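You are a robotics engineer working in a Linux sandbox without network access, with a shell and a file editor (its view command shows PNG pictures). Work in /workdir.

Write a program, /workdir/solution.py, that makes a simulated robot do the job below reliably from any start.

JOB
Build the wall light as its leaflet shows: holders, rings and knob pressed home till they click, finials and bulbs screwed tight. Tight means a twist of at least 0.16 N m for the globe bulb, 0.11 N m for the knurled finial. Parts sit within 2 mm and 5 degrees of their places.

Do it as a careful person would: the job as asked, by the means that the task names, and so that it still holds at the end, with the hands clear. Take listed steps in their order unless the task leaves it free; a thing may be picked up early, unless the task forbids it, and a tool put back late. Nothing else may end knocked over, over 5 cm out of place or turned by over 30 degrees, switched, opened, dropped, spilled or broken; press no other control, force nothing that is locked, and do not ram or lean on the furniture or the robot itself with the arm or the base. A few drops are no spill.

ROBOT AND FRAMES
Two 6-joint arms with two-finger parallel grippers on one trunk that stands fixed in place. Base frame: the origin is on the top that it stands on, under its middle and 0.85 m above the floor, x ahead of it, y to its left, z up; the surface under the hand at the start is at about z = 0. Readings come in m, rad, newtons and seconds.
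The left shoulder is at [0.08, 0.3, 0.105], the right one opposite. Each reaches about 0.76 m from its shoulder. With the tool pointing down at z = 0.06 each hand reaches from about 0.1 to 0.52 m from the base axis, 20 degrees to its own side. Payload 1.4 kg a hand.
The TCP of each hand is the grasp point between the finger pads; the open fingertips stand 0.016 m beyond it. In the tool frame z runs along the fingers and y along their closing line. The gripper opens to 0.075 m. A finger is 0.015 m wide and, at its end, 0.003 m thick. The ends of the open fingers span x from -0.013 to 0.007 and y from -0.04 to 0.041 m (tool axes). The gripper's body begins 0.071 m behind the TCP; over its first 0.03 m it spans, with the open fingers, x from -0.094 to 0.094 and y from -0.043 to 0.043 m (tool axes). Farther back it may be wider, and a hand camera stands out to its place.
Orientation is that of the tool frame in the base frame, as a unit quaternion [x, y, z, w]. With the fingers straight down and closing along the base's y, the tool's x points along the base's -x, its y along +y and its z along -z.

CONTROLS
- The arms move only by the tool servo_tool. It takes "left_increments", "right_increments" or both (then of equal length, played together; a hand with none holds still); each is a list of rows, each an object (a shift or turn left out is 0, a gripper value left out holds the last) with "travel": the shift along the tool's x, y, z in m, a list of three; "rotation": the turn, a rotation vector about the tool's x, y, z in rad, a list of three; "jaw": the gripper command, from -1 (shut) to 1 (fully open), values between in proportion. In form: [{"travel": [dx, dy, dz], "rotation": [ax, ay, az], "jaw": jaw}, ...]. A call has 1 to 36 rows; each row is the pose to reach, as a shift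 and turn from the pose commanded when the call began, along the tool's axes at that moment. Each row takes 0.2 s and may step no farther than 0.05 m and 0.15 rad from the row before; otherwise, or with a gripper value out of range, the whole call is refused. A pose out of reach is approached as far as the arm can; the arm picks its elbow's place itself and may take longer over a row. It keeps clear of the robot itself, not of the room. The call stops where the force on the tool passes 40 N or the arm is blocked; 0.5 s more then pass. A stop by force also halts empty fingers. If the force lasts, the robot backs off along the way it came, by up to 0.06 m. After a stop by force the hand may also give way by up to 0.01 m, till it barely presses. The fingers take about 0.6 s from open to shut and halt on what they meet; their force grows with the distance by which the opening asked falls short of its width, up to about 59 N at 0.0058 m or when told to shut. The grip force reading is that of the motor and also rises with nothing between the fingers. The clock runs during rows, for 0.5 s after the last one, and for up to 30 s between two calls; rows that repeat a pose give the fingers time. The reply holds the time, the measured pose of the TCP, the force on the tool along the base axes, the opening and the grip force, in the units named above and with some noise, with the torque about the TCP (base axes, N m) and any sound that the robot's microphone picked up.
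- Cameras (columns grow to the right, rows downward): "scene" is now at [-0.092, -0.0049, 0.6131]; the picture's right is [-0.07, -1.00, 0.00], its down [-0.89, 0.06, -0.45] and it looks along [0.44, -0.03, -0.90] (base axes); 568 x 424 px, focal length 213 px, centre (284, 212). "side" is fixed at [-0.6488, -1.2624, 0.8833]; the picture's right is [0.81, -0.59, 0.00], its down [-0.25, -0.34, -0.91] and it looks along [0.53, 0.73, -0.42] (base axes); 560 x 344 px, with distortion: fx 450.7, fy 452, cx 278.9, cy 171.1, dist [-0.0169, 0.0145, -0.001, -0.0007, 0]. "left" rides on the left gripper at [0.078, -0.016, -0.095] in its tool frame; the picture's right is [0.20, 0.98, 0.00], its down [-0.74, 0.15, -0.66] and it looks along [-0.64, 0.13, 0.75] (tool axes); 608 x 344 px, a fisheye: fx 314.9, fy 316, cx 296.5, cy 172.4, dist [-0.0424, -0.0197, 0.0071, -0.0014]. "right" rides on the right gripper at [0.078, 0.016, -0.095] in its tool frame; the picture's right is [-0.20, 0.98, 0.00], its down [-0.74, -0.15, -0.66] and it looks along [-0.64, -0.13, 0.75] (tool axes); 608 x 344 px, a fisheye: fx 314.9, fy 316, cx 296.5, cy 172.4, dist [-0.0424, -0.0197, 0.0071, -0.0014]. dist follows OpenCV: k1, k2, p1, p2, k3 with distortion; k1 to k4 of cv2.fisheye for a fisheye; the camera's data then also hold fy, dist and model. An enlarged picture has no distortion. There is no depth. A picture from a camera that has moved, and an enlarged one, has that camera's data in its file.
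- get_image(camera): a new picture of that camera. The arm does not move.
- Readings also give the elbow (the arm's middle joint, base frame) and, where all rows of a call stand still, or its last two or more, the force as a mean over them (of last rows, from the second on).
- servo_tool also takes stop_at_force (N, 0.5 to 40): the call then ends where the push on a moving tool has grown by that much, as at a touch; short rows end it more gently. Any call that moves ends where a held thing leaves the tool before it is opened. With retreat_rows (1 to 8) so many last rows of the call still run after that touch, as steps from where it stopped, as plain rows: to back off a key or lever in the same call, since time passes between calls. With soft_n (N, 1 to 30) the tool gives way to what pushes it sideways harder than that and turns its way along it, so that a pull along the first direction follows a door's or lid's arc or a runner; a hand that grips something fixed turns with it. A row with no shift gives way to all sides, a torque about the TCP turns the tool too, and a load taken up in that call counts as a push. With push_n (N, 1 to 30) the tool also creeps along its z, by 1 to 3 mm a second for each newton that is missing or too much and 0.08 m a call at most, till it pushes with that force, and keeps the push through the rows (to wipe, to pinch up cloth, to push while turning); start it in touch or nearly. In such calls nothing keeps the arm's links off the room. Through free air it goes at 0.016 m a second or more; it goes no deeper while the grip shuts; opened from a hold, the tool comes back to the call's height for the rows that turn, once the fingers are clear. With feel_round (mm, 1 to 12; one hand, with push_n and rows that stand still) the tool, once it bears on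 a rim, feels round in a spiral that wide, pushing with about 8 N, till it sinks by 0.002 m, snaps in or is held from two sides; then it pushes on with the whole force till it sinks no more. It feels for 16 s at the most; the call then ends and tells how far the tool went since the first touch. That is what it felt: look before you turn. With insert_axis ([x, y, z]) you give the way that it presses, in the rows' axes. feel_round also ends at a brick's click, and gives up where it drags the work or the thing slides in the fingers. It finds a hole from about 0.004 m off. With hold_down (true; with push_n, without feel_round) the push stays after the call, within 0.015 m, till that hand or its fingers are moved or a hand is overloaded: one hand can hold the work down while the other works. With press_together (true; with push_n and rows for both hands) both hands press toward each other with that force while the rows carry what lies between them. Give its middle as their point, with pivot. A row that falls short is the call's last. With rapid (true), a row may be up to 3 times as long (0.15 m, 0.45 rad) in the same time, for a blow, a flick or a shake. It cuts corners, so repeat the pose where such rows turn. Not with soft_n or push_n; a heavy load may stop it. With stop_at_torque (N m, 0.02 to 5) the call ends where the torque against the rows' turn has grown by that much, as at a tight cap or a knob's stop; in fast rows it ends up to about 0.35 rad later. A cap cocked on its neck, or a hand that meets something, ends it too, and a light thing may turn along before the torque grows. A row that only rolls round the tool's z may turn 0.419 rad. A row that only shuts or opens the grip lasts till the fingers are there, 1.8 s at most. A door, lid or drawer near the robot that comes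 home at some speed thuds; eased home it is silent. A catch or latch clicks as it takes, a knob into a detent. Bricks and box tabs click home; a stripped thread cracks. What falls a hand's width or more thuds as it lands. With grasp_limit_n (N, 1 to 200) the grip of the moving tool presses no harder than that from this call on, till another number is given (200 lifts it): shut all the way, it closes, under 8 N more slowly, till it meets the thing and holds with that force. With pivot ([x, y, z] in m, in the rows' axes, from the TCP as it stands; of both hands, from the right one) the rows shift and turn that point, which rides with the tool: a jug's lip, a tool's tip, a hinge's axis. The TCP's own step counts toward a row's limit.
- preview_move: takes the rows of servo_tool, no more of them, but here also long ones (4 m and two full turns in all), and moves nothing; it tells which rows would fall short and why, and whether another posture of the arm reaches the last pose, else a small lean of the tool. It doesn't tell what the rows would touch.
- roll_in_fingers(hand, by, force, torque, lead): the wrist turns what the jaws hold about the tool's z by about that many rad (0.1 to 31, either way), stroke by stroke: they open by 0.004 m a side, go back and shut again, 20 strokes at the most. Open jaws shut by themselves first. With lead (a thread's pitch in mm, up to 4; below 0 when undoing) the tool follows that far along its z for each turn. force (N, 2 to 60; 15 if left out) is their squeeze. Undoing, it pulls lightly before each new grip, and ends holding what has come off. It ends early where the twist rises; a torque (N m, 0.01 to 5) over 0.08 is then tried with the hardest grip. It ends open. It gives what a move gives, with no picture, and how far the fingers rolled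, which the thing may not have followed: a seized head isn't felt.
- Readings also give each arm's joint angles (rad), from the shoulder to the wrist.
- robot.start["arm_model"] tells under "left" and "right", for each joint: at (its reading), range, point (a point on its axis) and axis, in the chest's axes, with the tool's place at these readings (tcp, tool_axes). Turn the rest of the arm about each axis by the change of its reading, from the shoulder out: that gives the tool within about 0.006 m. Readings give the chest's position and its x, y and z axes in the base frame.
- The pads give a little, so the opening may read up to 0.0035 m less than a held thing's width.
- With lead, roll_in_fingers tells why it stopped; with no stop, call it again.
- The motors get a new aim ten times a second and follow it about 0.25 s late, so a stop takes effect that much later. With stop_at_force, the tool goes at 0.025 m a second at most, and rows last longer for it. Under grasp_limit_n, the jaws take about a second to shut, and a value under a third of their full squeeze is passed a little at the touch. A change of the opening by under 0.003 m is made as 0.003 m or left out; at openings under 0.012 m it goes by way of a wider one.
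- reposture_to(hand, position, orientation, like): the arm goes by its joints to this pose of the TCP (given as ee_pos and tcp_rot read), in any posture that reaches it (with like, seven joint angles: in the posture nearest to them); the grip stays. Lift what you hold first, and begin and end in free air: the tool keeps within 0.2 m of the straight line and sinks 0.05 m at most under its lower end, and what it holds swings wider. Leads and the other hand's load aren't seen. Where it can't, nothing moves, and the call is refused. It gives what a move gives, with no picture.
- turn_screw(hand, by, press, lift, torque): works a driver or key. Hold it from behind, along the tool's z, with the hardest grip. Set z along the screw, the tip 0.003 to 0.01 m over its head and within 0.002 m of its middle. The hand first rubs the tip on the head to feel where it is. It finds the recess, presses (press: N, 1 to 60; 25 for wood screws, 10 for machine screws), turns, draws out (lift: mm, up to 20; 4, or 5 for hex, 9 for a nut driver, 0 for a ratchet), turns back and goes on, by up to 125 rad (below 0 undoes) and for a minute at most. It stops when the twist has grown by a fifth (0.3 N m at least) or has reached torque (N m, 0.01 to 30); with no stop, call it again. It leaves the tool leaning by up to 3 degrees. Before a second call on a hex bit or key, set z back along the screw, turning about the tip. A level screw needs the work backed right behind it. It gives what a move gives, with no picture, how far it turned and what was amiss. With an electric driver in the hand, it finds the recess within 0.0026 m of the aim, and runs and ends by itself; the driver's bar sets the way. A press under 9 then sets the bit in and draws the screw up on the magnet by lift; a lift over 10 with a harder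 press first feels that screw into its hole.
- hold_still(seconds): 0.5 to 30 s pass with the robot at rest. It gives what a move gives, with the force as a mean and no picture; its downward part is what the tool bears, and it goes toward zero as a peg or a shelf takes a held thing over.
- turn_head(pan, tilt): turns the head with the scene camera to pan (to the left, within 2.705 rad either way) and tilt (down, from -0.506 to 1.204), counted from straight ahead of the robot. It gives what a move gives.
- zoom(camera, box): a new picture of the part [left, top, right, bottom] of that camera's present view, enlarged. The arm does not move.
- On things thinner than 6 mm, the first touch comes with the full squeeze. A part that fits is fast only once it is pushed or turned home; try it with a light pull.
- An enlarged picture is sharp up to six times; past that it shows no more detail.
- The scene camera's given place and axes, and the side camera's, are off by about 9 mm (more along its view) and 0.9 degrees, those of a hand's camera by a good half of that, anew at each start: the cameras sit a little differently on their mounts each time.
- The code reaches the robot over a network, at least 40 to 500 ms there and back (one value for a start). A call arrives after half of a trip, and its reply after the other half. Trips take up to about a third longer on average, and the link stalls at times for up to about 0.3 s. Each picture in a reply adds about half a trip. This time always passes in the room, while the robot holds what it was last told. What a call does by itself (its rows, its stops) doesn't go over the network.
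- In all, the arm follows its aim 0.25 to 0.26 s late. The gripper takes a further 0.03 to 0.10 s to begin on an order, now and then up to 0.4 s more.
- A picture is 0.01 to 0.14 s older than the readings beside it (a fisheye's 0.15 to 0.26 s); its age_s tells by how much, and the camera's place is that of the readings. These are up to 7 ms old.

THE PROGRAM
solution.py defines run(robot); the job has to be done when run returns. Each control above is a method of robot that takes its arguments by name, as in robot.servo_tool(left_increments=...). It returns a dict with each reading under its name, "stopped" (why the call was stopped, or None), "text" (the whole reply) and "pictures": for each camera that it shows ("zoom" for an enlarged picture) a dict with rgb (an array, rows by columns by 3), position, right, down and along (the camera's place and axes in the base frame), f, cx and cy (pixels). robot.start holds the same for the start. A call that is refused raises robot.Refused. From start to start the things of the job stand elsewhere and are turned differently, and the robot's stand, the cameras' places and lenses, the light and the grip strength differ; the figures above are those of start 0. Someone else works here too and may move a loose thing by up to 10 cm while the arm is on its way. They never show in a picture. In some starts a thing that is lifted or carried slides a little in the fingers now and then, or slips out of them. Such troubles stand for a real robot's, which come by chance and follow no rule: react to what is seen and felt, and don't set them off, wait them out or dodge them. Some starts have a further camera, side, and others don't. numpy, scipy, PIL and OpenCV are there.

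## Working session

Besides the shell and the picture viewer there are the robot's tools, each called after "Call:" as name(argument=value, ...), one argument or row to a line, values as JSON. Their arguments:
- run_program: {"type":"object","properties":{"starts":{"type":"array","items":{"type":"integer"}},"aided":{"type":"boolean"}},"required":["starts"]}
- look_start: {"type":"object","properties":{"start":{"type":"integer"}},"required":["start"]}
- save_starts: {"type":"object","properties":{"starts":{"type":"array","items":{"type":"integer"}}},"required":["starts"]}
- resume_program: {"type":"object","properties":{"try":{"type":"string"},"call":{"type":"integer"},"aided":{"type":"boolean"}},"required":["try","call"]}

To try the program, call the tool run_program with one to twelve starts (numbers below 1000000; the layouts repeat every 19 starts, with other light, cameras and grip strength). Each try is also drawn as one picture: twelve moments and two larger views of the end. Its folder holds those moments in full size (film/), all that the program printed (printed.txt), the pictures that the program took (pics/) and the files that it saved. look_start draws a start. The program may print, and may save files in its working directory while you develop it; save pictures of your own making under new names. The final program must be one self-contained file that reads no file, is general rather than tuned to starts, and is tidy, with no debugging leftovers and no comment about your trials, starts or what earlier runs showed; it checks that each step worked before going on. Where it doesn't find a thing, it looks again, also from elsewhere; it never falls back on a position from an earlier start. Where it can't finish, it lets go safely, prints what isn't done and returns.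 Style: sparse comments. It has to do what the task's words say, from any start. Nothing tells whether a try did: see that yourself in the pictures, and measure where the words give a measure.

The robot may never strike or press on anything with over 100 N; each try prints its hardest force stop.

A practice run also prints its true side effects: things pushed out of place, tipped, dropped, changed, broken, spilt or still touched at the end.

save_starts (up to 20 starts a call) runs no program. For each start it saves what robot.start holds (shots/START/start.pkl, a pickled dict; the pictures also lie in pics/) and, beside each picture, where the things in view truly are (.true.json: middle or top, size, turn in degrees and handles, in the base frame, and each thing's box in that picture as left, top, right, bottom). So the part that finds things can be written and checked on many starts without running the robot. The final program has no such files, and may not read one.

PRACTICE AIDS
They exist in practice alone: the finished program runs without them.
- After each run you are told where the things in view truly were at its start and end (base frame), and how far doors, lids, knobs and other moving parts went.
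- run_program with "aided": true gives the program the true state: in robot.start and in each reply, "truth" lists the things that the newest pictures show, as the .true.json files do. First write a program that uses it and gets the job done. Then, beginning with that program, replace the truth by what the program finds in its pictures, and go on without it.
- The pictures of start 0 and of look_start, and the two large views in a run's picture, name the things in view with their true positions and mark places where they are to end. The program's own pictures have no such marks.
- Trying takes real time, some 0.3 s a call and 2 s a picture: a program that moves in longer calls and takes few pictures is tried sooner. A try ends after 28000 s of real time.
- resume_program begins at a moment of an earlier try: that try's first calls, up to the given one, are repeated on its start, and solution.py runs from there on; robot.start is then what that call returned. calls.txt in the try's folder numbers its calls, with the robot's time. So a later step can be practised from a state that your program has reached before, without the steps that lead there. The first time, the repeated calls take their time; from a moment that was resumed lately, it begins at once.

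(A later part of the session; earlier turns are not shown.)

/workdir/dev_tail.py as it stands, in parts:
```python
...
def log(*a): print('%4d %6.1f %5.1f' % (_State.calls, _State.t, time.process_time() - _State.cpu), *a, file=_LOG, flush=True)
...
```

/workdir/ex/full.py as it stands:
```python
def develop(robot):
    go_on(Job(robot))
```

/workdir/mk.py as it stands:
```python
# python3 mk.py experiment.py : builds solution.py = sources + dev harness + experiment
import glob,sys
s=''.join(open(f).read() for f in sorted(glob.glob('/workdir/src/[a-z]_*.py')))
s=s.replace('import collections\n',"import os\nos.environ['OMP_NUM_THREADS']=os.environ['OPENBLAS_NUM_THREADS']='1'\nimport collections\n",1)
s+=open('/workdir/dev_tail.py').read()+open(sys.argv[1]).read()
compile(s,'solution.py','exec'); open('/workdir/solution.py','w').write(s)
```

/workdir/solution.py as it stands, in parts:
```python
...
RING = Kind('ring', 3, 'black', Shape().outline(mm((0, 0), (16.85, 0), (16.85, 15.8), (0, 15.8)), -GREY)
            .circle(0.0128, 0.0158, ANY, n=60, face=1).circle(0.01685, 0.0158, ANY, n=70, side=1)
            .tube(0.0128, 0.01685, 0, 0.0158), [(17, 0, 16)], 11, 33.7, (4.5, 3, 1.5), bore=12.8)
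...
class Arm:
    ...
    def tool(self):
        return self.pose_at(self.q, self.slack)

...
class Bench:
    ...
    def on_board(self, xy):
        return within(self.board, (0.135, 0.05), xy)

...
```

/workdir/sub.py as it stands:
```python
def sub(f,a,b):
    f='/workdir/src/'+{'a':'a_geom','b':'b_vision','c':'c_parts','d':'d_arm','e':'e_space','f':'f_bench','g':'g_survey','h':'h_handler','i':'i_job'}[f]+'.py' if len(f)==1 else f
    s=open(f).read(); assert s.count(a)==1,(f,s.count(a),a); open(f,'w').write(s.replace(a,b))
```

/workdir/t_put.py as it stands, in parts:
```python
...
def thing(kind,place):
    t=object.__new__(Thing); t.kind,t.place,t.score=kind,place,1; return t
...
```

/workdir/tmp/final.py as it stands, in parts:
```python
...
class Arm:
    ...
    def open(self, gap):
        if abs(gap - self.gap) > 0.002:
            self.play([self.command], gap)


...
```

```bash
cd /workdir && cat src/h_handler.py
```

```text
# ---------------------------------------------------------------- handling

TIP, HOVER, SET_RISE, MOST_LEAN, DETOUR, SHAVES = 0.016, 0.035, 0.025, 54, 1.0, (0.001, -0.002, -0.005)
Stance = collections.namedtuple('Stance', 'cost tool gap')
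Plan = collections.namedtuple('Plan', 'cost arm thing clasp pick target put')


def cheapest(options):
    return min(filter(None, options), key=lambda option: option.cost, default=None)


@functools.cache
def clasps(kind, most_lean):
    """The tool's poses in the frame of a part that it holds, with their costs. For a mere move, lean hardly counts and
    a long part may be taken by its ends; to fit a bulb, the camera should see its cap."""
    move = most_lean > MOST_LEAN
    worth = lambda lean: 0.1 * abs(lean * RAD) if move else abs(lean * RAD) + (kind is BULB) * (2 if lean < 0 else 0.4 * (lean < 10))
    options = [(worth(lean) + 0.15 * k + abs(skew), kind.grip, lean, skew, 0, depth)
               for lean in range(-174, 181, 6) if abs(lean) <= most_lean for k, depth in enumerate(kind.depths)
               for skew in ((0, -0.6, 0.6) if move and kind is BULB else (0,))]
    if move and kind in (HOLDER, FINIAL):
        options += [(0.8 + 0.2 * k + 40 * abs(aside), kind.height / 2, 90, skew * RAD, aside, depth)
                    for skew in (-90, 90) for aside in (0, -0.005, 0.005) for k, depth in enumerate(kind.depths[1:])]
    return [(cost, tool_pose(EZ * grip, 0, lean * RAD) @ spin(skew) @ shift(x=0.002 + aside, z=depth - TIP))
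            for cost, grip, lean, skew, aside, depth in sorted(options)]


def ways_round(kind, T):
    """The part's pose turned about its axis in each way that it may be taken, with a cost."""
    if kind is PLATE:
        return [(T, 0), (T @ spin(math.pi), 0)]
    if T[2, 2] > 0.9 or T[2, 2] < -0.9:
        return [(T @ spin(k * math.pi / 12), 0) for k in range(24)]
    y = unit(cross(EZ, T[:3, 2]))
    T = pose(np.c_[cross(y, T[:3, 2]), y, T[:3, 2]], T[:3, 3])
    return [(T @ spin(half + a), abs(a)) for half in (0, math.pi) for a in (0, -0.25, 0.25, -0.5, 0.5)]


def nearest_like(kind, T, target):
    """The target, turned about its axis to be as like T as it can."""
    x = inv(target)[:3, :3] @ between(T[:3, 2], target[:3, 2]) @ T[:3, 0]
    turn = math.atan2(x[1], x[0])
    return target @ spin(round(turn / math.pi) * math.pi if kind is PLATE else turn)


def deepest(arm, q, kind, T):
    """The posture that is commanded to bring a part to T: beyond q where it is pressed home there."""
    return q + arm.pressing(q, -28 * EZ) if kind in (HOLDER, RING, KNOB) and T[2, 3] > SLAB_TOP else q


class Handler(Surveyor):
    """Picks parts up and sets them down."""

    def __init__(self, robot):
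        super().__init__(robot)
        self.least, self.stances = SHAVES[0], {}
        self.start_afresh()

    def start_afresh(self):
        self.lost, self.search = None, None
        for arm in self.arms:
            arm.refused = []

    def stance(self, arm, space, kind, T, G, rise):
        """The handiest pose of the tool for a part at T, held at G, that is free for a straight rise."""
        key = arm, T.tobytes(), G.tobytes(), rise, self.least
        if key not in self.stances:
            self.stances[key] = self.best_stance(arm, space, kind, T, G, rise, self.least)
        return self.stances[key]

    @staticmethod
    def best_stance(arm, space, kind, T, G, rise, least):
        options, best, width = [], Stance(math.inf, None, None), kind.span(inv(G))
        tight = lambda gap: (max(0, 0.009 - gap) / 0.008) ** 2 if gap > least else math.inf
        for turned, cost in ways_round(kind, T):
            tool = turned @ G
            q = arm.solve(tool, 0.05) if tool[2, 2] < -0.35 else None
            top = None if q is None else arm.solve(shift(z=rise) @ tool, 0.04)
            if top is not None and all(abs(top - refused).max() > 0.15 for refused in arm.refused):
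                cramped = max(0, 0.15 - min(arm.chain.margin(q), arm.chain.margin(top)))
                options.append((cost + 1.5 * (1 + tool[2, 2]) + 3 * cramped + 0.1 * abs(q[5]), tool, q, top))
        for cost, tool, q, top in sorted(options, key=lambda o: o[0]):
            if cost >= best.cost - 0.02:
                break
            cost += 0.5 * space.hides(*apply(tool, [arm.eye[:3, 3], 0 * EZ]) + 0.5 * rise * EZ)
            room = guard_gap(arm, arm.chain.frames(deepest(arm, q, kind, T)), width)
            for extra, play in ((0, 0.016), (0.1, 0.01), (0.25, 0.006), (0.5, 0.0045)):
                opening, gap = min(0.075, width + play), room
                for s in (0, 0.15, 0.35, 0.65, 1):
                    if cost + extra + tight(gap) < best.cost - 0.02:
                        gap = min(gap, space.hand_gap(arm, q + s * (top - q), opening, T=shift(z=s * rise) @ tool))
                if cost + extra + tight(gap) < best.cost - 0.02:
                    best = Stance(cost + extra + tight(gap), tool, opening)
                if gap < least - 0.04:
                    break
        return best if best.gap else None

    def plan(self, arm, thing, targets, rise, most_lean, start=None):
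        """The handiest way for this arm to take a thing, from where it is or from start, straight to a (cost, pose) target."""
        kind, space, best = thing.kind, self.bench.space(arm, [thing], others=False), None
        doubt = 0.3 * thing.strikes + 2 * max(0, 0.7 - thing.score)
        for cost, G in clasps(kind, most_lean):
            for more, target in targets:
                more += doubt + cost
                pick = (best is None or more < best.cost) and self.stance(arm, space, kind, thing.T if start is None else start, G, HOVER)
                put = pick and (best is None or more + pick.cost < best.cost) and self.stance(arm, space, kind, target, G, rise)
                best = cheapest([best, put and Plan(more + pick.cost + put.cost, arm, thing, G, pick, target, put)])
        return best

    def rests(self, thing, arms, lying):
        """Poses on clear ground, handy for these arms, in which a thing may stand, or lie with its top toward the last arm."""
        bench, kind, spots = self.bench, thing.kind, []
        space = Space(bench.furniture() + [s for t in bench.things if t is not thing for s in t.solids()])
        for xy in (vec(x, y) for x in np.arange(0.1, bench.back, 0.02) for y in np.arange(*bench.ends, 0.02)):
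            reach = [norm(xy - arm.foot[:2, 3]) for arm in arms]
            floors = {bench.floor(xy + d) for d in itertools.product((-0.035, 0.035), repeat=2)}
            if min(reach) > 0.19 and max(reach) < 0.48 and norm(xy) > 0.17 and len(floors) == 1:
                gap = space.gap(np.array([[*xy, bench.floor(xy) + 0.025, 0.02]]))
                cost = 3 * max(abs(r - 0.3) for r in reach) + 15 * (Space.FAR - gap) + 0.3 * norm(xy - thing.centre[:2])
                if gap > kind.radius - 0.008:
                    spots.append((cost + 0.2 * (lying and not bench.floor(xy)), xy))
        used, capsized = [], thing.capsized
        turns = (-1.3, 1.3, -1.6, 1.6, -1.9, 1.9, math.pi) if capsized else (0, -1.2, 1.2, -1.9, 1.9) if kind is BULB else (0, -1, 1)
        for _, xy in sorted(spots, key=lambda s: s[0]):
            if len(used) < 4 and all(norm(xy - other) > 0.05 for other in used):
                used.append(xy)
                bearing = math.atan2(*(arms[-1].foot[:2, 3] - xy)[::-1])
                postures = [(t * RAD, bearing + a) for t in kind.lies[:1] or [88] * capsized for a in turns] if lying else [(0, 0)]
                for T in (kind.resting(xy, bench.floor(xy), *posture) for posture in postures):
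                    rim = apply(T, kind.rim)
                    level = kind is not PLATE or all(bench.floor(p + (p - xy) / 4) == bench.floor(xy) for p in rim[:, :2])
                    if level and (lying or kind is not BULB) and space.gap(np.c_[rim, np.zeros(len(rim))]) > 0.006:
                        yield T

    def detour(self, thing, ideal, direct, lying):
        """The handiest way to set a thing down where direct(thing, pose) has a plan for it, or where it can be stood up."""
        def onward(rest):
            if thing.kind is BULB or not lying:
                return direct(thing, rest)
            xy = thing.kind.centre(rest)[:2]
            return self.plan(ideal.arm, thing, [(DETOUR + ideal.cost, thing.kind.resting(xy, self.bench.floor(xy)))], SET_RISE, 90, rest)

        plans = []
        for arm in self.arms:
            space = self.bench.space(arm, [thing], others=False)
            if any(self.stance(arm, space, thing.kind, thing.T, G, HOVER) for _, G in clasps(thing.kind, 180)):
                ways = [(onward(rest), rest) for rest in self.rests(thing, (arm, ideal.arm), lying)]
                targets = [(DETOUR + (way.cost if way else 8) + 0.02 * k, rest) for k, (way, rest) in enumerate(ways)
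                           if way or (lying and thing.capsized)]
                plans.append(self.plan(arm, thing, targets, SET_RISE, 180))
        return cheapest(plans)

    def handiest(self, thing, target, rise):
        """The plan that suits target best, wherever the thing is now; a closer shave where there is no other."""
        self.stances = {}
        for self.least in SHAVES:
            plan = cheapest(self.plan(arm, thing, [(0, target)], rise, MOST_LEAN, target) for arm in self.arms)
            if plan:
                return plan
        raise Trouble(f'no hand reaches the place of the {thing.kind.name}')

    def choose(self, things, target, rise, spare_lean):
        """The next move with one of these things: straight to target where that is handy, else to a rest on the way."""
        ideal = self.handiest(things[0], target, rise)
        for k, self.least in enumerate(SHAVES[SHAVES.index(self.least):]):
            lean = min(MOST_LEAN, abs(math.asin(ideal.clasp[0, 2])) / RAD + spare_lean + 12 * k + 1)
            direct = lambda thing, start=None: cheapest(self.plan(arm, thing, [(0, target)], rise, lean, start) for arm in self.arms)
            plan = cheapest(map(direct, things))
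            for lying, bearable in ((False, 1.5), (True, 3.5)):
                if plan is None or plan.cost > ideal.cost + bearable:
                    plan = cheapest([plan, *(self.detour(thing, ideal, direct, lying) for thing in things)])
            if plan:
                return plan
        return None

    def inspect(self, arm, thing):
        """Looks at a thing from close by."""
        kind = thing.kind
        distance, radius = (0.3, 0.16) if kind is PLATE else (0.17, kind.height / 2 + 0.03)
        if self.stand_over(arm, thing.centre, distance, thing):
            return self.refind(arm, thing, self.view_from_hand(arm, thing.centre, radius), thorough=True)
        thing.sure = True
        return True

    def refind(self, arm, thing, view, thorough=False):
        """Corrects a thing's pose from a close view; True where it is about as it was thought to be."""
        kind, before, bench = thing.kind, copy.copy(thing), self.bench
        among = [(bench.assembly(), bench.board)] if thing.askew else None
        view = view.without(*among[0]) if among else view
        fits = [rest_fit(view, kind, thing.T, 0.005 if among else 0.003, 5000 if among else 1500, among)]
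        doubtful = thorough or not fits[0] or fits[0].score < (0.8 if kind is KNOB else 0.6)
        if doubtful and kind is not PLATE and (among or bench.open_ground(thing.centre[:2], 0.1)):
            others = [(t.kind, t.T) for t in bench.things if t is not thing and (t.kind.tint == kind.tint if t.fitted else t.likely)]
            near = lambda xy: np.linalg.norm(xy - before.centre[:2], axis=-1) < 0.025
            fits += spot(view, kind, bench.floor, near, others, 2, among)
        fit = max(filter(None, fits), key=lambda f: f.score + 0.03 * (f is fits[0]), default=None)
        log('refind', kind.name, [f and round(f.score, 2) for f in fits], fit and (kind.centre(fit.T) - before.centre) * 1e3, fit and fit.T[:3, 2], fit and fit.sure)
        if fit and thing.score > 0.8 and norm(kind.centre(fit.T) - thing.centre) < 0.004:
            fit.score = max(fit.score, 0.85 * fit.quality)
        if not fit or fit.score < (0.62 if bench.outskirts(thing.centre[:2]) else 0.5):
            self.lose(thing)
            return False
        thing.seen(fit)
        return norm(thing.centre - before.centre) < 0.008 and angle_of(thing.T[:3, 2], before.T[:3, 2]) < 0.25

    def lose(self, thing, fell=False):
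        """Forgets a thing; the next search begins where it was, unless it was only a doubtful find."""
        self.bench.things.remove(thing)
        fell = fell or self.bench.on_board(thing.centre[:2])
        if fell or thing.score > 0.8:
            thing.askew = thing.askew or fell
            self.lost, self.search = thing, None

    def recheck(self, arm, thing):
        kind = thing.kind
        size = 0.11 if kind is PLATE else max(kind.radius, kind.height / 2) + 0.02
        return self.refind(arm, thing, self.view_from_hand(arm, thing.centre, size))

    def take(self, plan, recheck):
        """Shuts the fingers on the planned thing; False where it has to be planned anew."""
        arm, thing, kind = plan.arm, plan.thing, plan.thing.kind
        self.make_room(arm)
        if (thing.askew or not thing.upright) and (thing.sharpness < 3500 or not thing.sure) and not self.inspect(arm, thing):
            return False
        taken, planned = plan.pick.tool @ inv(plan.clasp), arm.solve(shift(z=HOVER) @ plan.pick.tool)
        above = arm.solve(shift(z=HOVER) @ nearest_like(kind, taken, thing.T) @ plan.clasp, 0.01)
        wide = min(0.075, plan.pick.gap + 0.02 * (guard_gap(arm, arm.chain.frames(planned), 0.075) > 0.015))
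        if above is None or not self.travel(arm, above, gap=wide, rest=2, then=[arm.solve(plan.pick.tool)]):
            arm.refused.append(planned)
            return False
        if not recheck(arm, thing):
            if thing not in self.bench.things:
                arm.refused.append(planned)
            return False
        tool = nearest_like(kind, taken, thing.T) @ plan.clasp
        reach = min(HOVER, kind.height - kind.grip + kind.depths[0] + 0.004 if thing.upright else kind.radius + 0.012)
        miss = lambda: norm(arm.tool[:3, 3] - tool[:3, 3])
        stopped = arm.glide(shift(z=reach) @ tool, gap=plan.pick.gap)
        arm.settle(shift(z=reach) @ tool, 0.001)
        stopped = stopped or arm.glide(shift(z=0.004) @ tool, pace=0.008) or arm.glide(tool, rest=0)
        log('at part', stopped, (arm.tool[:3, 3] - tool[:3, 3]) * 1e3, arm.force)
        if not stopped and arm.tool[2, 3] - tool[2, 3] < 0.005:
            arm.settle(tool, 0.001, tries=2)
            for _ in range(4):
                if miss() > 0.003:
                    arm.glide(tool)
        if not stopped and miss() < 0.0035:
            hold = inv(arm.tool) @ nearest_like(kind, taken, thing.T)
            arm.grip(kind.squeeze)
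            log('gripped', arm.opening, arm.reply[arm.name + '_grip_force'], (arm.tool[:3, 3] - tool[:3, 3]) * 1e3)
            if -0.005 < arm.opening - kind.span(hold) < 0.002:
                arm.held, arm.hold = thing, centred(kind, hold)
                return True
            arm.open(plan.pick.gap)
        else:
            arm.refused.append(planned)
        arm.glide(shift(z=HOVER) @ tool)
        thing.sharpness, thing.strikes = 1, thing.strikes + 1
        return False

    def pick(self, plan):
        if self.take(plan, self.recheck):
            plan.arm.glide(shift(z=0.012) @ plan.arm.tool, shift(z=HOVER) @ plan.arm.tool)
        return self.holding(plan.arm)

    def holding(self, arm):
        """Is the part still in the fingers? One that has slipped out is forgotten."""
        if arm.held and arm.empty:
            log('LOST', arm.held.kind.name, arm.opening, arm.tool[:3, 3] * 1e3)
            arm.held.T = arm.tool @ arm.hold
            self.lose(arm.held, fell=True)
            arm.held = None
        return arm.held is not None

    def sight_held(self, arm):
        """Measures how the part sits in the fingers."""
        kind = arm.held.kind
        size = 0.1 if kind is PLATE else max(kind.radius, kind.height / 2) + 0.012
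        view = arm.look(apply(arm.tool, apply(arm.hold, EZ * kind.height / 2) + 0.02 * EX * (kind is PLATE)), size)
        view.cov = np.zeros((6, 6))
        about = adjoint(inv(arm.hold) @ pose(p=apply(arm.hold, EZ * kind.grip)))
        T, shape, fits = view.T @ inv(arm.eye) @ arm.hold, kind.shape if kind is SHADE else kind.outside, []
        tilt = 0.001 if axis_hidden(view, kind, T) else 0.03 if kind.height > 0.03 else 0.008
        for doubt, tilt in ((1, tilt), (4, 0.1 if tilt > 0.001 else tilt)):
            skew = tilt if kind is BULB else 0.008
            spread = about * vec(0.0012 * doubt, 0.0005, 0.001 * doubt, skew, tilt, skew)
            fits += filter(None, [find(view, shape, T, spread, tries=1500 * doubt)])
        log('held', kind.name, *('%.2f %s' % (f.quality, np.linalg.solve(about, untwist(inv(arm.hold) @ arm.eye @ f.C)) * 1e3) for f in fits))
        fit = max(fits, key=lambda f: f.quality - (0.1 if f.quality > 0.7 else 0.2) * fits.index(f), default=None)
        if fit and fit.quality > 0.42:
            arm.hold = arm.eye @ fit.C
            return True
        return False

    def carry(self, arm, target, rise):
        """Brings the held part over target and measures it there, or higher up where it is hidden; gives the stance, or None."""
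        raised = False
        for _ in range(5):
            hold = arm.hold
            stance = self.best_stance(arm, self.bench.space(arm, [arm.held]), arm.held.kind, target, inv(hold), rise, self.least - 0.004)
            if stance is None:
                break
            above, inward = arm.solve(shift(z=rise) @ stance.tool), 0.004 * unit(arm.foot[:2, 3] - target[:2, 3])
            below = [arm.solve(shift(*aside) @ stance.tool, -0.1) for aside in (0 * inward, inward)]
            arrived = self.travel(arm, above, rest=2, then=[deepest(arm, q, arm.held.kind, target) for q in below if q is not None])
            if not self.holding(arm):
                break
            if not arrived:
                arm.refused.append(above)
            elif not self.sight_held(arm) and not raised:
                raised, aloft = True, arm.solve(shift(z=0.06) @ arm.tool)
                if aloft is not None and self.travel(arm, aloft, rest=2):
                    self.sight_held(arm)
            elif norm(arm.hold[:3, 3] - hold[:3, 3]) < 0.003:
                return stance
        return None

    def tool_for(self, arm, target):
        """The tool's pose, the nearest to its present one, that puts the held part at target."""
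        return nearest_like(arm.held.kind, arm.tool @ arm.hold, target) @ inv(arm.hold)

    def release(self, arm, rise):
        """Opens the fingers as far as they have room, never so far that they wedge in a shade, and lifts them off."""
        thing, tool, space, width = arm.held, arm.tool, self.bench.space(arm, [arm.held]), arm.held.kind.span(arm.hold)
        plays = (0.003,) if thing.kind is RING and self.bench.on_board(tool[:2, 3]) else (0.012, 0.008, 0.0045)
        thing.T, arm.held = tool @ arm.hold, None
        arm.open(width + max(plays, key=lambda play: min(0.003, space.hand_gap(arm, arm.q, width + play)) + 0.05 * play))
        log('release', arm.gap, arm.opening)
        if arm.opening < arm.gap - 0.001:
            narrower = max(arm.opening - 0.001, width + 0.0005)
            arm.grip(8)
            arm.open(narrower)
            log('eased', arm.gap, arm.opening)
        if arm.glide(shift(z=0.01) @ tool, shift(z=rise) @ tool):
            arm.glide(tool @ shift(z=-rise))

    def set_down(self, arm, targets):
        """Sets the held part down in the first of these poses that the arm can reach, else on whatever is below it."""
        thing = arm.held
        for target in targets:
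            if self.carry(arm, target, SET_RISE):
                tool = self.tool_for(arm, target)
                arm.glide(shift(z=0.005) @ tool)
                arm.settle(shift(z=0.005) @ tool, 0.002, tries=2)
                stopped = arm.glide(shift(z=-0.002) @ tool, pace=0.004, free=False)
                log('set down', (arm.tool[:3, 3] - tool[:3, 3]) * 1e3, arm.force)
                if stopped or arm.tool[2, 3] - tool[2, 3] > 0.007:
                    arm.glide(shift(z=SET_RISE) @ tool)
                elif self.holding(arm):
                    self.release(arm, SET_RISE)
                    thing.T = shift(*(thing.centre - thing.kind.centre(target))[:2]) @ target
                    thing.askew, thing.sharpness = False, 1000
            if not self.holding(arm):
                return
        any(arm.glide(shift(z=-0.025) @ arm.tool, free=False, stop_at_force=7) for _ in range(12))
        self.release(arm, SET_RISE)
        self.lose(thing, fell=True)

    def resorts(self, arm):
        """All poses in which the held part might be set down; tipped ones serve where it has turned in the fingers."""
        thing = arm.held
        if thing.kind is PLATE:
            yield thing.T
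        standing = list(self.rests(thing, [arm], False))
        yield from standing
        yield from self.rests(thing, [arm], True)
        yield thing.T
        for T, yaw in itertools.product(standing, range(6)):
            yield thing.kind.resting(T[:2, 3], T[2, 3], 0.4, yaw)

    def locate(self, kind, near):
        """The parts of a kind to choose from, fallen ones before all others; looks for one that is missing."""
        bench, lost = self.bench, self.lost
        if kind in bench.missing():
            self.search = self.search or self.searches(kind, lost.centre if lost else near, lost if lost and lost.askew else None)
            any(kind not in bench.missing() for _ in self.search)
        things = sorted((t for t in bench.loose(kind) if t.likely), key=lambda t: t.strikes - t.score)
        if not things:
            raise Trouble(f'no {kind.name} is to be found')
        return [t for t in things if t.askew] or things

    def advance(self, things, target, rise, spare_lean):
        """Makes one move with one of these things; gives the arm that then holds it ready for target, or None."""
        plan = self.choose(things, target, rise, spare_lean)
        if plan is None:
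            log('no plan', things[0].kind.name, [t.centre * 1e3 for t in things])
            self.make_room(min(self.arms, key=lambda arm: norm(arm.foot[:3, 3] - things[0].centre)))
            things[0].strikes += 2
            self.inspect(self.busy, things[0])
            return None
        log('plan', plan.thing.kind.name, plan.arm.name, 'direct' * (plan.target is target), 'cost %.2f' % plan.cost, plan.thing.centre * 1e3, 'lean %.0f' % (math.atan2(plan.clasp[0, 2], -plan.clasp[2, 2]) / RAD), '%.2f %.3f %.2f %.3f' % (plan.pick.cost, plan.pick.gap, plan.put.cost, plan.put.gap), plan.thing.kind.centre(plan.target) * 1e3, self.least)
        if self.pick(plan) and plan.target is not target:
            self.set_down(plan.arm, itertools.chain([plan.target], self.resorts(plan.arm)))
        return plan.arm if plan.arm.held else None


def centred(kind, hold):
    """How a part at hold, in the tool's frame, sits once the fingers have shut on it."""
    R, endwise = hold[:3, :3], kind.span(hold) != kind.width
    grip, across = (kind.height / 2, R[:, 2]) if endwise else (kind.grip, R[:, 1])
    if endwise or kind is PLATE:
        R = between(across, EY * np.sign(across[1])) @ R
    elif kind is not BULB:
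        R = between(R[:, 2], unit(R[:, 2] * (1, 0, 1))) @ R
    return pose(R, apply(hold, EZ * grip) * (1, 0, 1)) @ shift(z=-grip)
```

```bash
cd /workdir && cat > t_held.py <<'EOF'
import re,glob
for f in sorted(glob.glob('runs/04[234]_*/log.txt')):
    for l in open(f):
        if ' held ' in l or l.startswith('held'):
            m=re.findall(r'(\d\.\d\d) \[([^\]]*)\]',l)
            if not m: print(f[5:18],l.strip()[:100]); continue
            q=[float(a) for a,_ in m]
            k=max(range(len(q)),key=lambda i:q[i]-(0.1 if q[i]>0.7 else 0.2)*i)
            if k==1 or q[k]<0.5: print(f[5:18],k,' '.join(l.split())[:170])
EOF
python3 t_held.py | tail -90
```

```text
042_start70/l 1166 2607.3 247.9 held knob
042_start70/l 1170 2613.8 249.6 held knob
042_start71/l 1 606 1606.0 167.7 held shade 0.20 [ 1.94 0.63 0.67 -0.19 -2.28 0.06] 0.61 [ 3.91 -0.12 3.82 -0.06 -17.67 0.02]
042_start71/l 966 2466.8 224.9 held knob
042_start71/l 970 2474.5 226.2 held knob
042_start72/l 0 587 1347.0 150.2 held shade 0.45 [-0.88 -1.32 -0.12 14.13 4.55 -0. ] 0.43 [ 0.55 -1.15 0.45 11.65 -64.3 -0.05]
042_start73/l 0 483 1277.9 121.0 held shade 0.49 [-0.05 0.26 -0.91 3.98 -5.91 0.02] 0.47 [ 0.61 0. -0.87 0.22 -44.63 -0.01]
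042_start73/l 1 857 2180.4 189.2 held knob 0.63 [ 0.81 0.26 -0.36 1.69 -2.24 0.75] 0.79 [ -0.29 0.36 0.55 1.41 -70.42 0.63]
042_start75/l 1 324 682.6 120.6 held finial 0.69 [ -2.72 0.56 -2.39 -11.08 -3.47 0.02] 0.79 [ -1.72 0.27 -4.01 -18.62 -5.93 0.02]
042_start75/l 0 633 1511.6 162.9 held shade 0.43 [-1.6 0.14 -2.96 4.49 -5.88 0.02] 0.40 [ -0.88 0.99 -4.48 -6.99 -52.27 0.02]
042_start75/l 0 636 1514.6 163.7 held shade 0.44 [ 0.15 -0.02 -0.22 0.56 -0.62 0. ] 0.40 [ -0.45 0.06 0.76 0.44 -29.51 0.01]
042_start75/l 962 2277.5 231.2 held knob
042_start75/l 966 2289.6 232.9 held knob
042_start76/l 837 1875.8 230.4 at part held back [ 1.71  1.66 33.25] [-2.7 -1.3  1.6]
042_start77/l 1034 2236.9 265.0 held knob
042_start77/l 1038 2243.1 266.7 held knob
042_start78/l 0 1167 2588.5 345.4 held knob 0.09 [-10.61 -0.32 -6.21 -0.04 24.25 0. ]
042_start78/l 0 1171 2595.4 346.7 held knob 0.06 [-11.07 -0.22 -7.03 -0.01 7.29 0. ]
042_start79/l 991 2460.0 232.5    * servo_tool stopped in row 6 (left hand): the held thing left the tool; the com
042_start79/l 1088 2704.1 249.9 held knob
042_start79/l 1092 2711.7 251.2 held knob
042_start80/l 1034 2439.1 251.6 held knob
042_start80/l 1038 2446.0 253.1 held knob
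042_start81/l 1 948 2667.2 272.4 held knob 0.40 [ 0.07 1.23 -0.05 -2.66 1.29 1.85] 0.87 [ 1.37 0.24 -4.85 -10.96 393.14 8.82]
042_start81/l 1 1138 3527.3 697.0 held knob 0.67 [ 0.55 -0.53 -3.01 -2.06 -16.36 -1.2 ] 0.85 [ 0.87 -0.28 -4.11 -0.89 -73.58 -0.48]
043_start40/l 256  461.9  61.8    * servo_tool stopped in row 4 (left hand): the held thing left the tool; the com
043_start40/l 937 1937.5 110.1 at part held back [ 2.61  1.12 31.62] [-3.4 -0.7 -0.3]
043_start43/l 1 676 1450.2 100.8 held ring 0.82 [ -0.64 -0.17 -2.81 -1.5 -24.87 -0. ] 0.94 [ -1.08 -0.09 -2.31 1.32 -47.61 -0.01]
043_start82/l 1129 2291.8 162.2 held knob
043_start82/l 1133 2297.3 163.1 held knob
043_start83/l 1002 2087.6 122.1 held knob
043_start83/l 1006 2097.3 124.6 held knob
043_start86/l 108  198.4  35.6    * servo_tool stopped in row 6 (left hand): the held thing left the tool; the com
043_start86/l 206  341.4  52.3    * servo_tool stopped in row 9 (left hand): the held thing left the tool; the com
043_start86/l 1 826 1628.3 111.7 held bulb 0.56 [ 4.6 -0.05 2.16 1.98 -20.48 -0.42] 0.83 [ 3.27 0.24 4.88 3.14 -16.37 -0.67]
043_start87/l 1082 2241.6 106.1 held knob
043_start87/l 1086 2247.1 107.0 held knob
043_start88/l 0 625 1350.3 70.0 held shade 0.39 [ 0.28 0.26 -1.5 2.03 -1.62 -0.22] 0.42 [ 1.42 -0.96 -3.86 15.69 -56.5 -1.85]
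043_start88/l 0 627 1352.7 70.4 held shade 0.33 [ 0.53 0.2 -0.58 3.09 -1.96 -0.33] 0.43 [ 3.44 -0.94 -6.98 1.75 -38.38 -0.22]
043_start88/l 0 629 1355.2 70.8 held shade 0.32 [ 0.44 0.16 -0.41 2.36 -0.47 -0.25] 0.39 [ -2.38 -0.6 4.06 -0.41 -121.71 -0.01]
043_start88/l 1007 2133.4 113.9 held knob
043_start88/l 1011 2139.1 114.9 held knob
043_start90/l 1258 2843.7 127.7 held knob
043_start90/l 1262 2850.3 128.6 held knob
043_start93/l 103  213.2  36.0    * servo_tool stopped in row 7 (left hand): the held thing left the tool; the com
043_start93/l 287  516.8  90.6    * servo_tool stopped in row 8 (left hand): the held thing left the tool; the com
043_start93/l 0 749 1528.8 139.3 held shade 0.43 [-3.3 -0.91 -1.05 -1.06 0.66 0. ] 0.44 [ -1.22 -0.49 -1.95 -4.5 -30.71 0.01]
043_start93/l 0 751 1530.6 139.8 held shade 0.42 [-0.11 -0.07 0.12 -2.55 -0.65 0.01] 0.40 [-0.22 -0.07 0.33 -1.81 -9.64 0. ]
043_start93/l 0 753 1532.3 140.2 held shade 0.43 [-0.05 -0.05 -0.01 -2.57 -1.99 0.01] 0.44 [ -0.31 -0.08 0.48 -1.31 -17.09 0.01]
043_start93/l 0 770 1586.7 141.1 held shade 0.40 [ 0.18 -0.47 -1.41 2.86 -3.48 0.01] 0.43 [ -0.15 -0.24 -0.16 1.16 -38.61 -0.02]
043_start93/l 0 772 1588.5 141.6 held shade 0.42 [ 0.18 -0.48 -1.39 2.51 -3.61 0.01] 0.43 [ -0.18 -0.25 -0.11 1.03 -39.48 -0.01]
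043_start93/l 0 1082 2289.8 185.4 held knob 0.10 [ -8.07 0.07 -6.25 0.03 -32.49 -0. ]
043_start93/l 0 1086 2303.6 186.6 held knob 0.10 [ -8.39 0.02 -6.28 0.05 -23.82 -0. ]
044_start106/ 1 91 197.8 38.3 held holder 0.48 [ 1.69 -1.28 1.61 10.09 7.26 -0.03] 0.96 [-0.73 -0.21 8.78 10. -7.44 -0.02]
044_start109/ 122  252.5  47.7    * servo_tool stopped in row 5 (left hand): the held thing left the tool; the com
044_start109/ 991 2113.4 141.1 held knob
044_start109/ 0 995 2118.9 142.1 held knob 0.03 [-10.48 -0.14 -7.12 0.01 -1.56 -0. ]
044_start38/l 1 861 1912.9 175.1 held bulb 0.62 [ -3.7 -0.21 3.53 36.13 -17.28 -20.74] 0.81 [ -4.56 -0.15 3.56 23.2 -172.61 -12.67]
044_start39/l 1016 2067.5 141.1 held knob
044_start39/l 1020 2072.7 142.0 held knob
044_start41/l 982 2057.8 136.2 held knob
044_start41/l 986 2063.0 137.1 held knob
044_start42/l 1003 2175.1 145.6 held knob
044_start42/l 0 1007 2180.7 146.6 held knob 0.04 [-9.65 -0.1 -6.12 0.02 -3.47 -0. ]
044_start46/l 166  384.5  54.5    * servo_tool stopped in row 7 (left hand): the held thing left the tool; the com
044_start46/l 1066 2589.4 134.6 held knob
044_start46/l 1070 2596.4 135.4 held knob
044_start47/l 1 245 475.1 59.6 held plate 0.43 [ -0.23 -0.28 1.54 0.24 -37.14 7.49] 0.90 [ 0.03 -0.01 0.02 1.22 -86.6 1.26]
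044_start89/l 0 698 1739.1 95.8 held shade 0.44 [-1.23 0.57 -1.05 -0.51 -1.5 0.23] 0.63 [-0.54 0.34 -3.04 6.31 -9.26 -2.82]
044_start89/l 1067 2671.5 144.3 held knob
044_start89/l 1071 2678.6 145.1 held knob
044_start91/l 0 1064 2340.3 180.5 held knob 0.33 [-0.45 0.21 -0.4 0.07 0.05 0.02] 0.36 [ -3.27 0.62 2.61 -0.75 166.26 -0.16]
044_start91/l 0 1066 2342.4 180.9 held knob 0.31 [-0.27 0.22 -0.55 0.1 -0.13 0.02] 0.43 [ -3.27 0.86 2.29 1.21 235.66 0.23]
044_start94/l 1 879 1841.2 135.8 held bulb 0.62 [-0.86 0.06 -2.25 10.25 13. -5.64] 0.92 [ -1.67 0.78 -2.68 113.37 104.95 -161.02]
044_start94/l 1025 2101.3 142.8 held knob
044_start94/l 1029 2111.5 144.0 held knob
044_start97/l 227  450.0  67.8    * servo_tool stopped in row 7 (left hand): the held thing left the tool; the com
044_start97/l 0 974 2269.0 141.8 held knob 0.06 [-2.11 -0.17 -1.26 0.09 -0.18 0. ] 0.08 [-2.01 0.03 -1.61 -0.02 -9.73 -0. ]
044_start97/l 978 2275.4 142.8 held knob
```

```bash
cd /workdir && cp -r src tmp/src_bak10 && python3 - <<'EOF'
exec(open('sub.py').read())
sub('h',"""        plays = (0.003,) if thing.kind is RING and self.bench.on_board(tool[:2, 3]) else (0.012, 0.008, 0.0045)
""","""        in_shade = thing.kind is RING and self.bench.on_board(tool[:2, 3])
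        plays = (0.003,) if in_shade else (0.012, 0.008, 0.0045)
""")
sub('h',"        if arm.opening < arm.gap - 0.001:\n","        if in_shade and arm.opening < arm.gap - 0.001:\n")
EOF
python3 mk.py ex/full.py && python3 -c "import ast;ast.parse(open('solution.py').read())" && wc -l solution.py && df -h . | tail -1 && du -sh runs
```

```text
2566 solution.py
/dev/vda        252G   11G   71G  13% /
8.9G	runs
```

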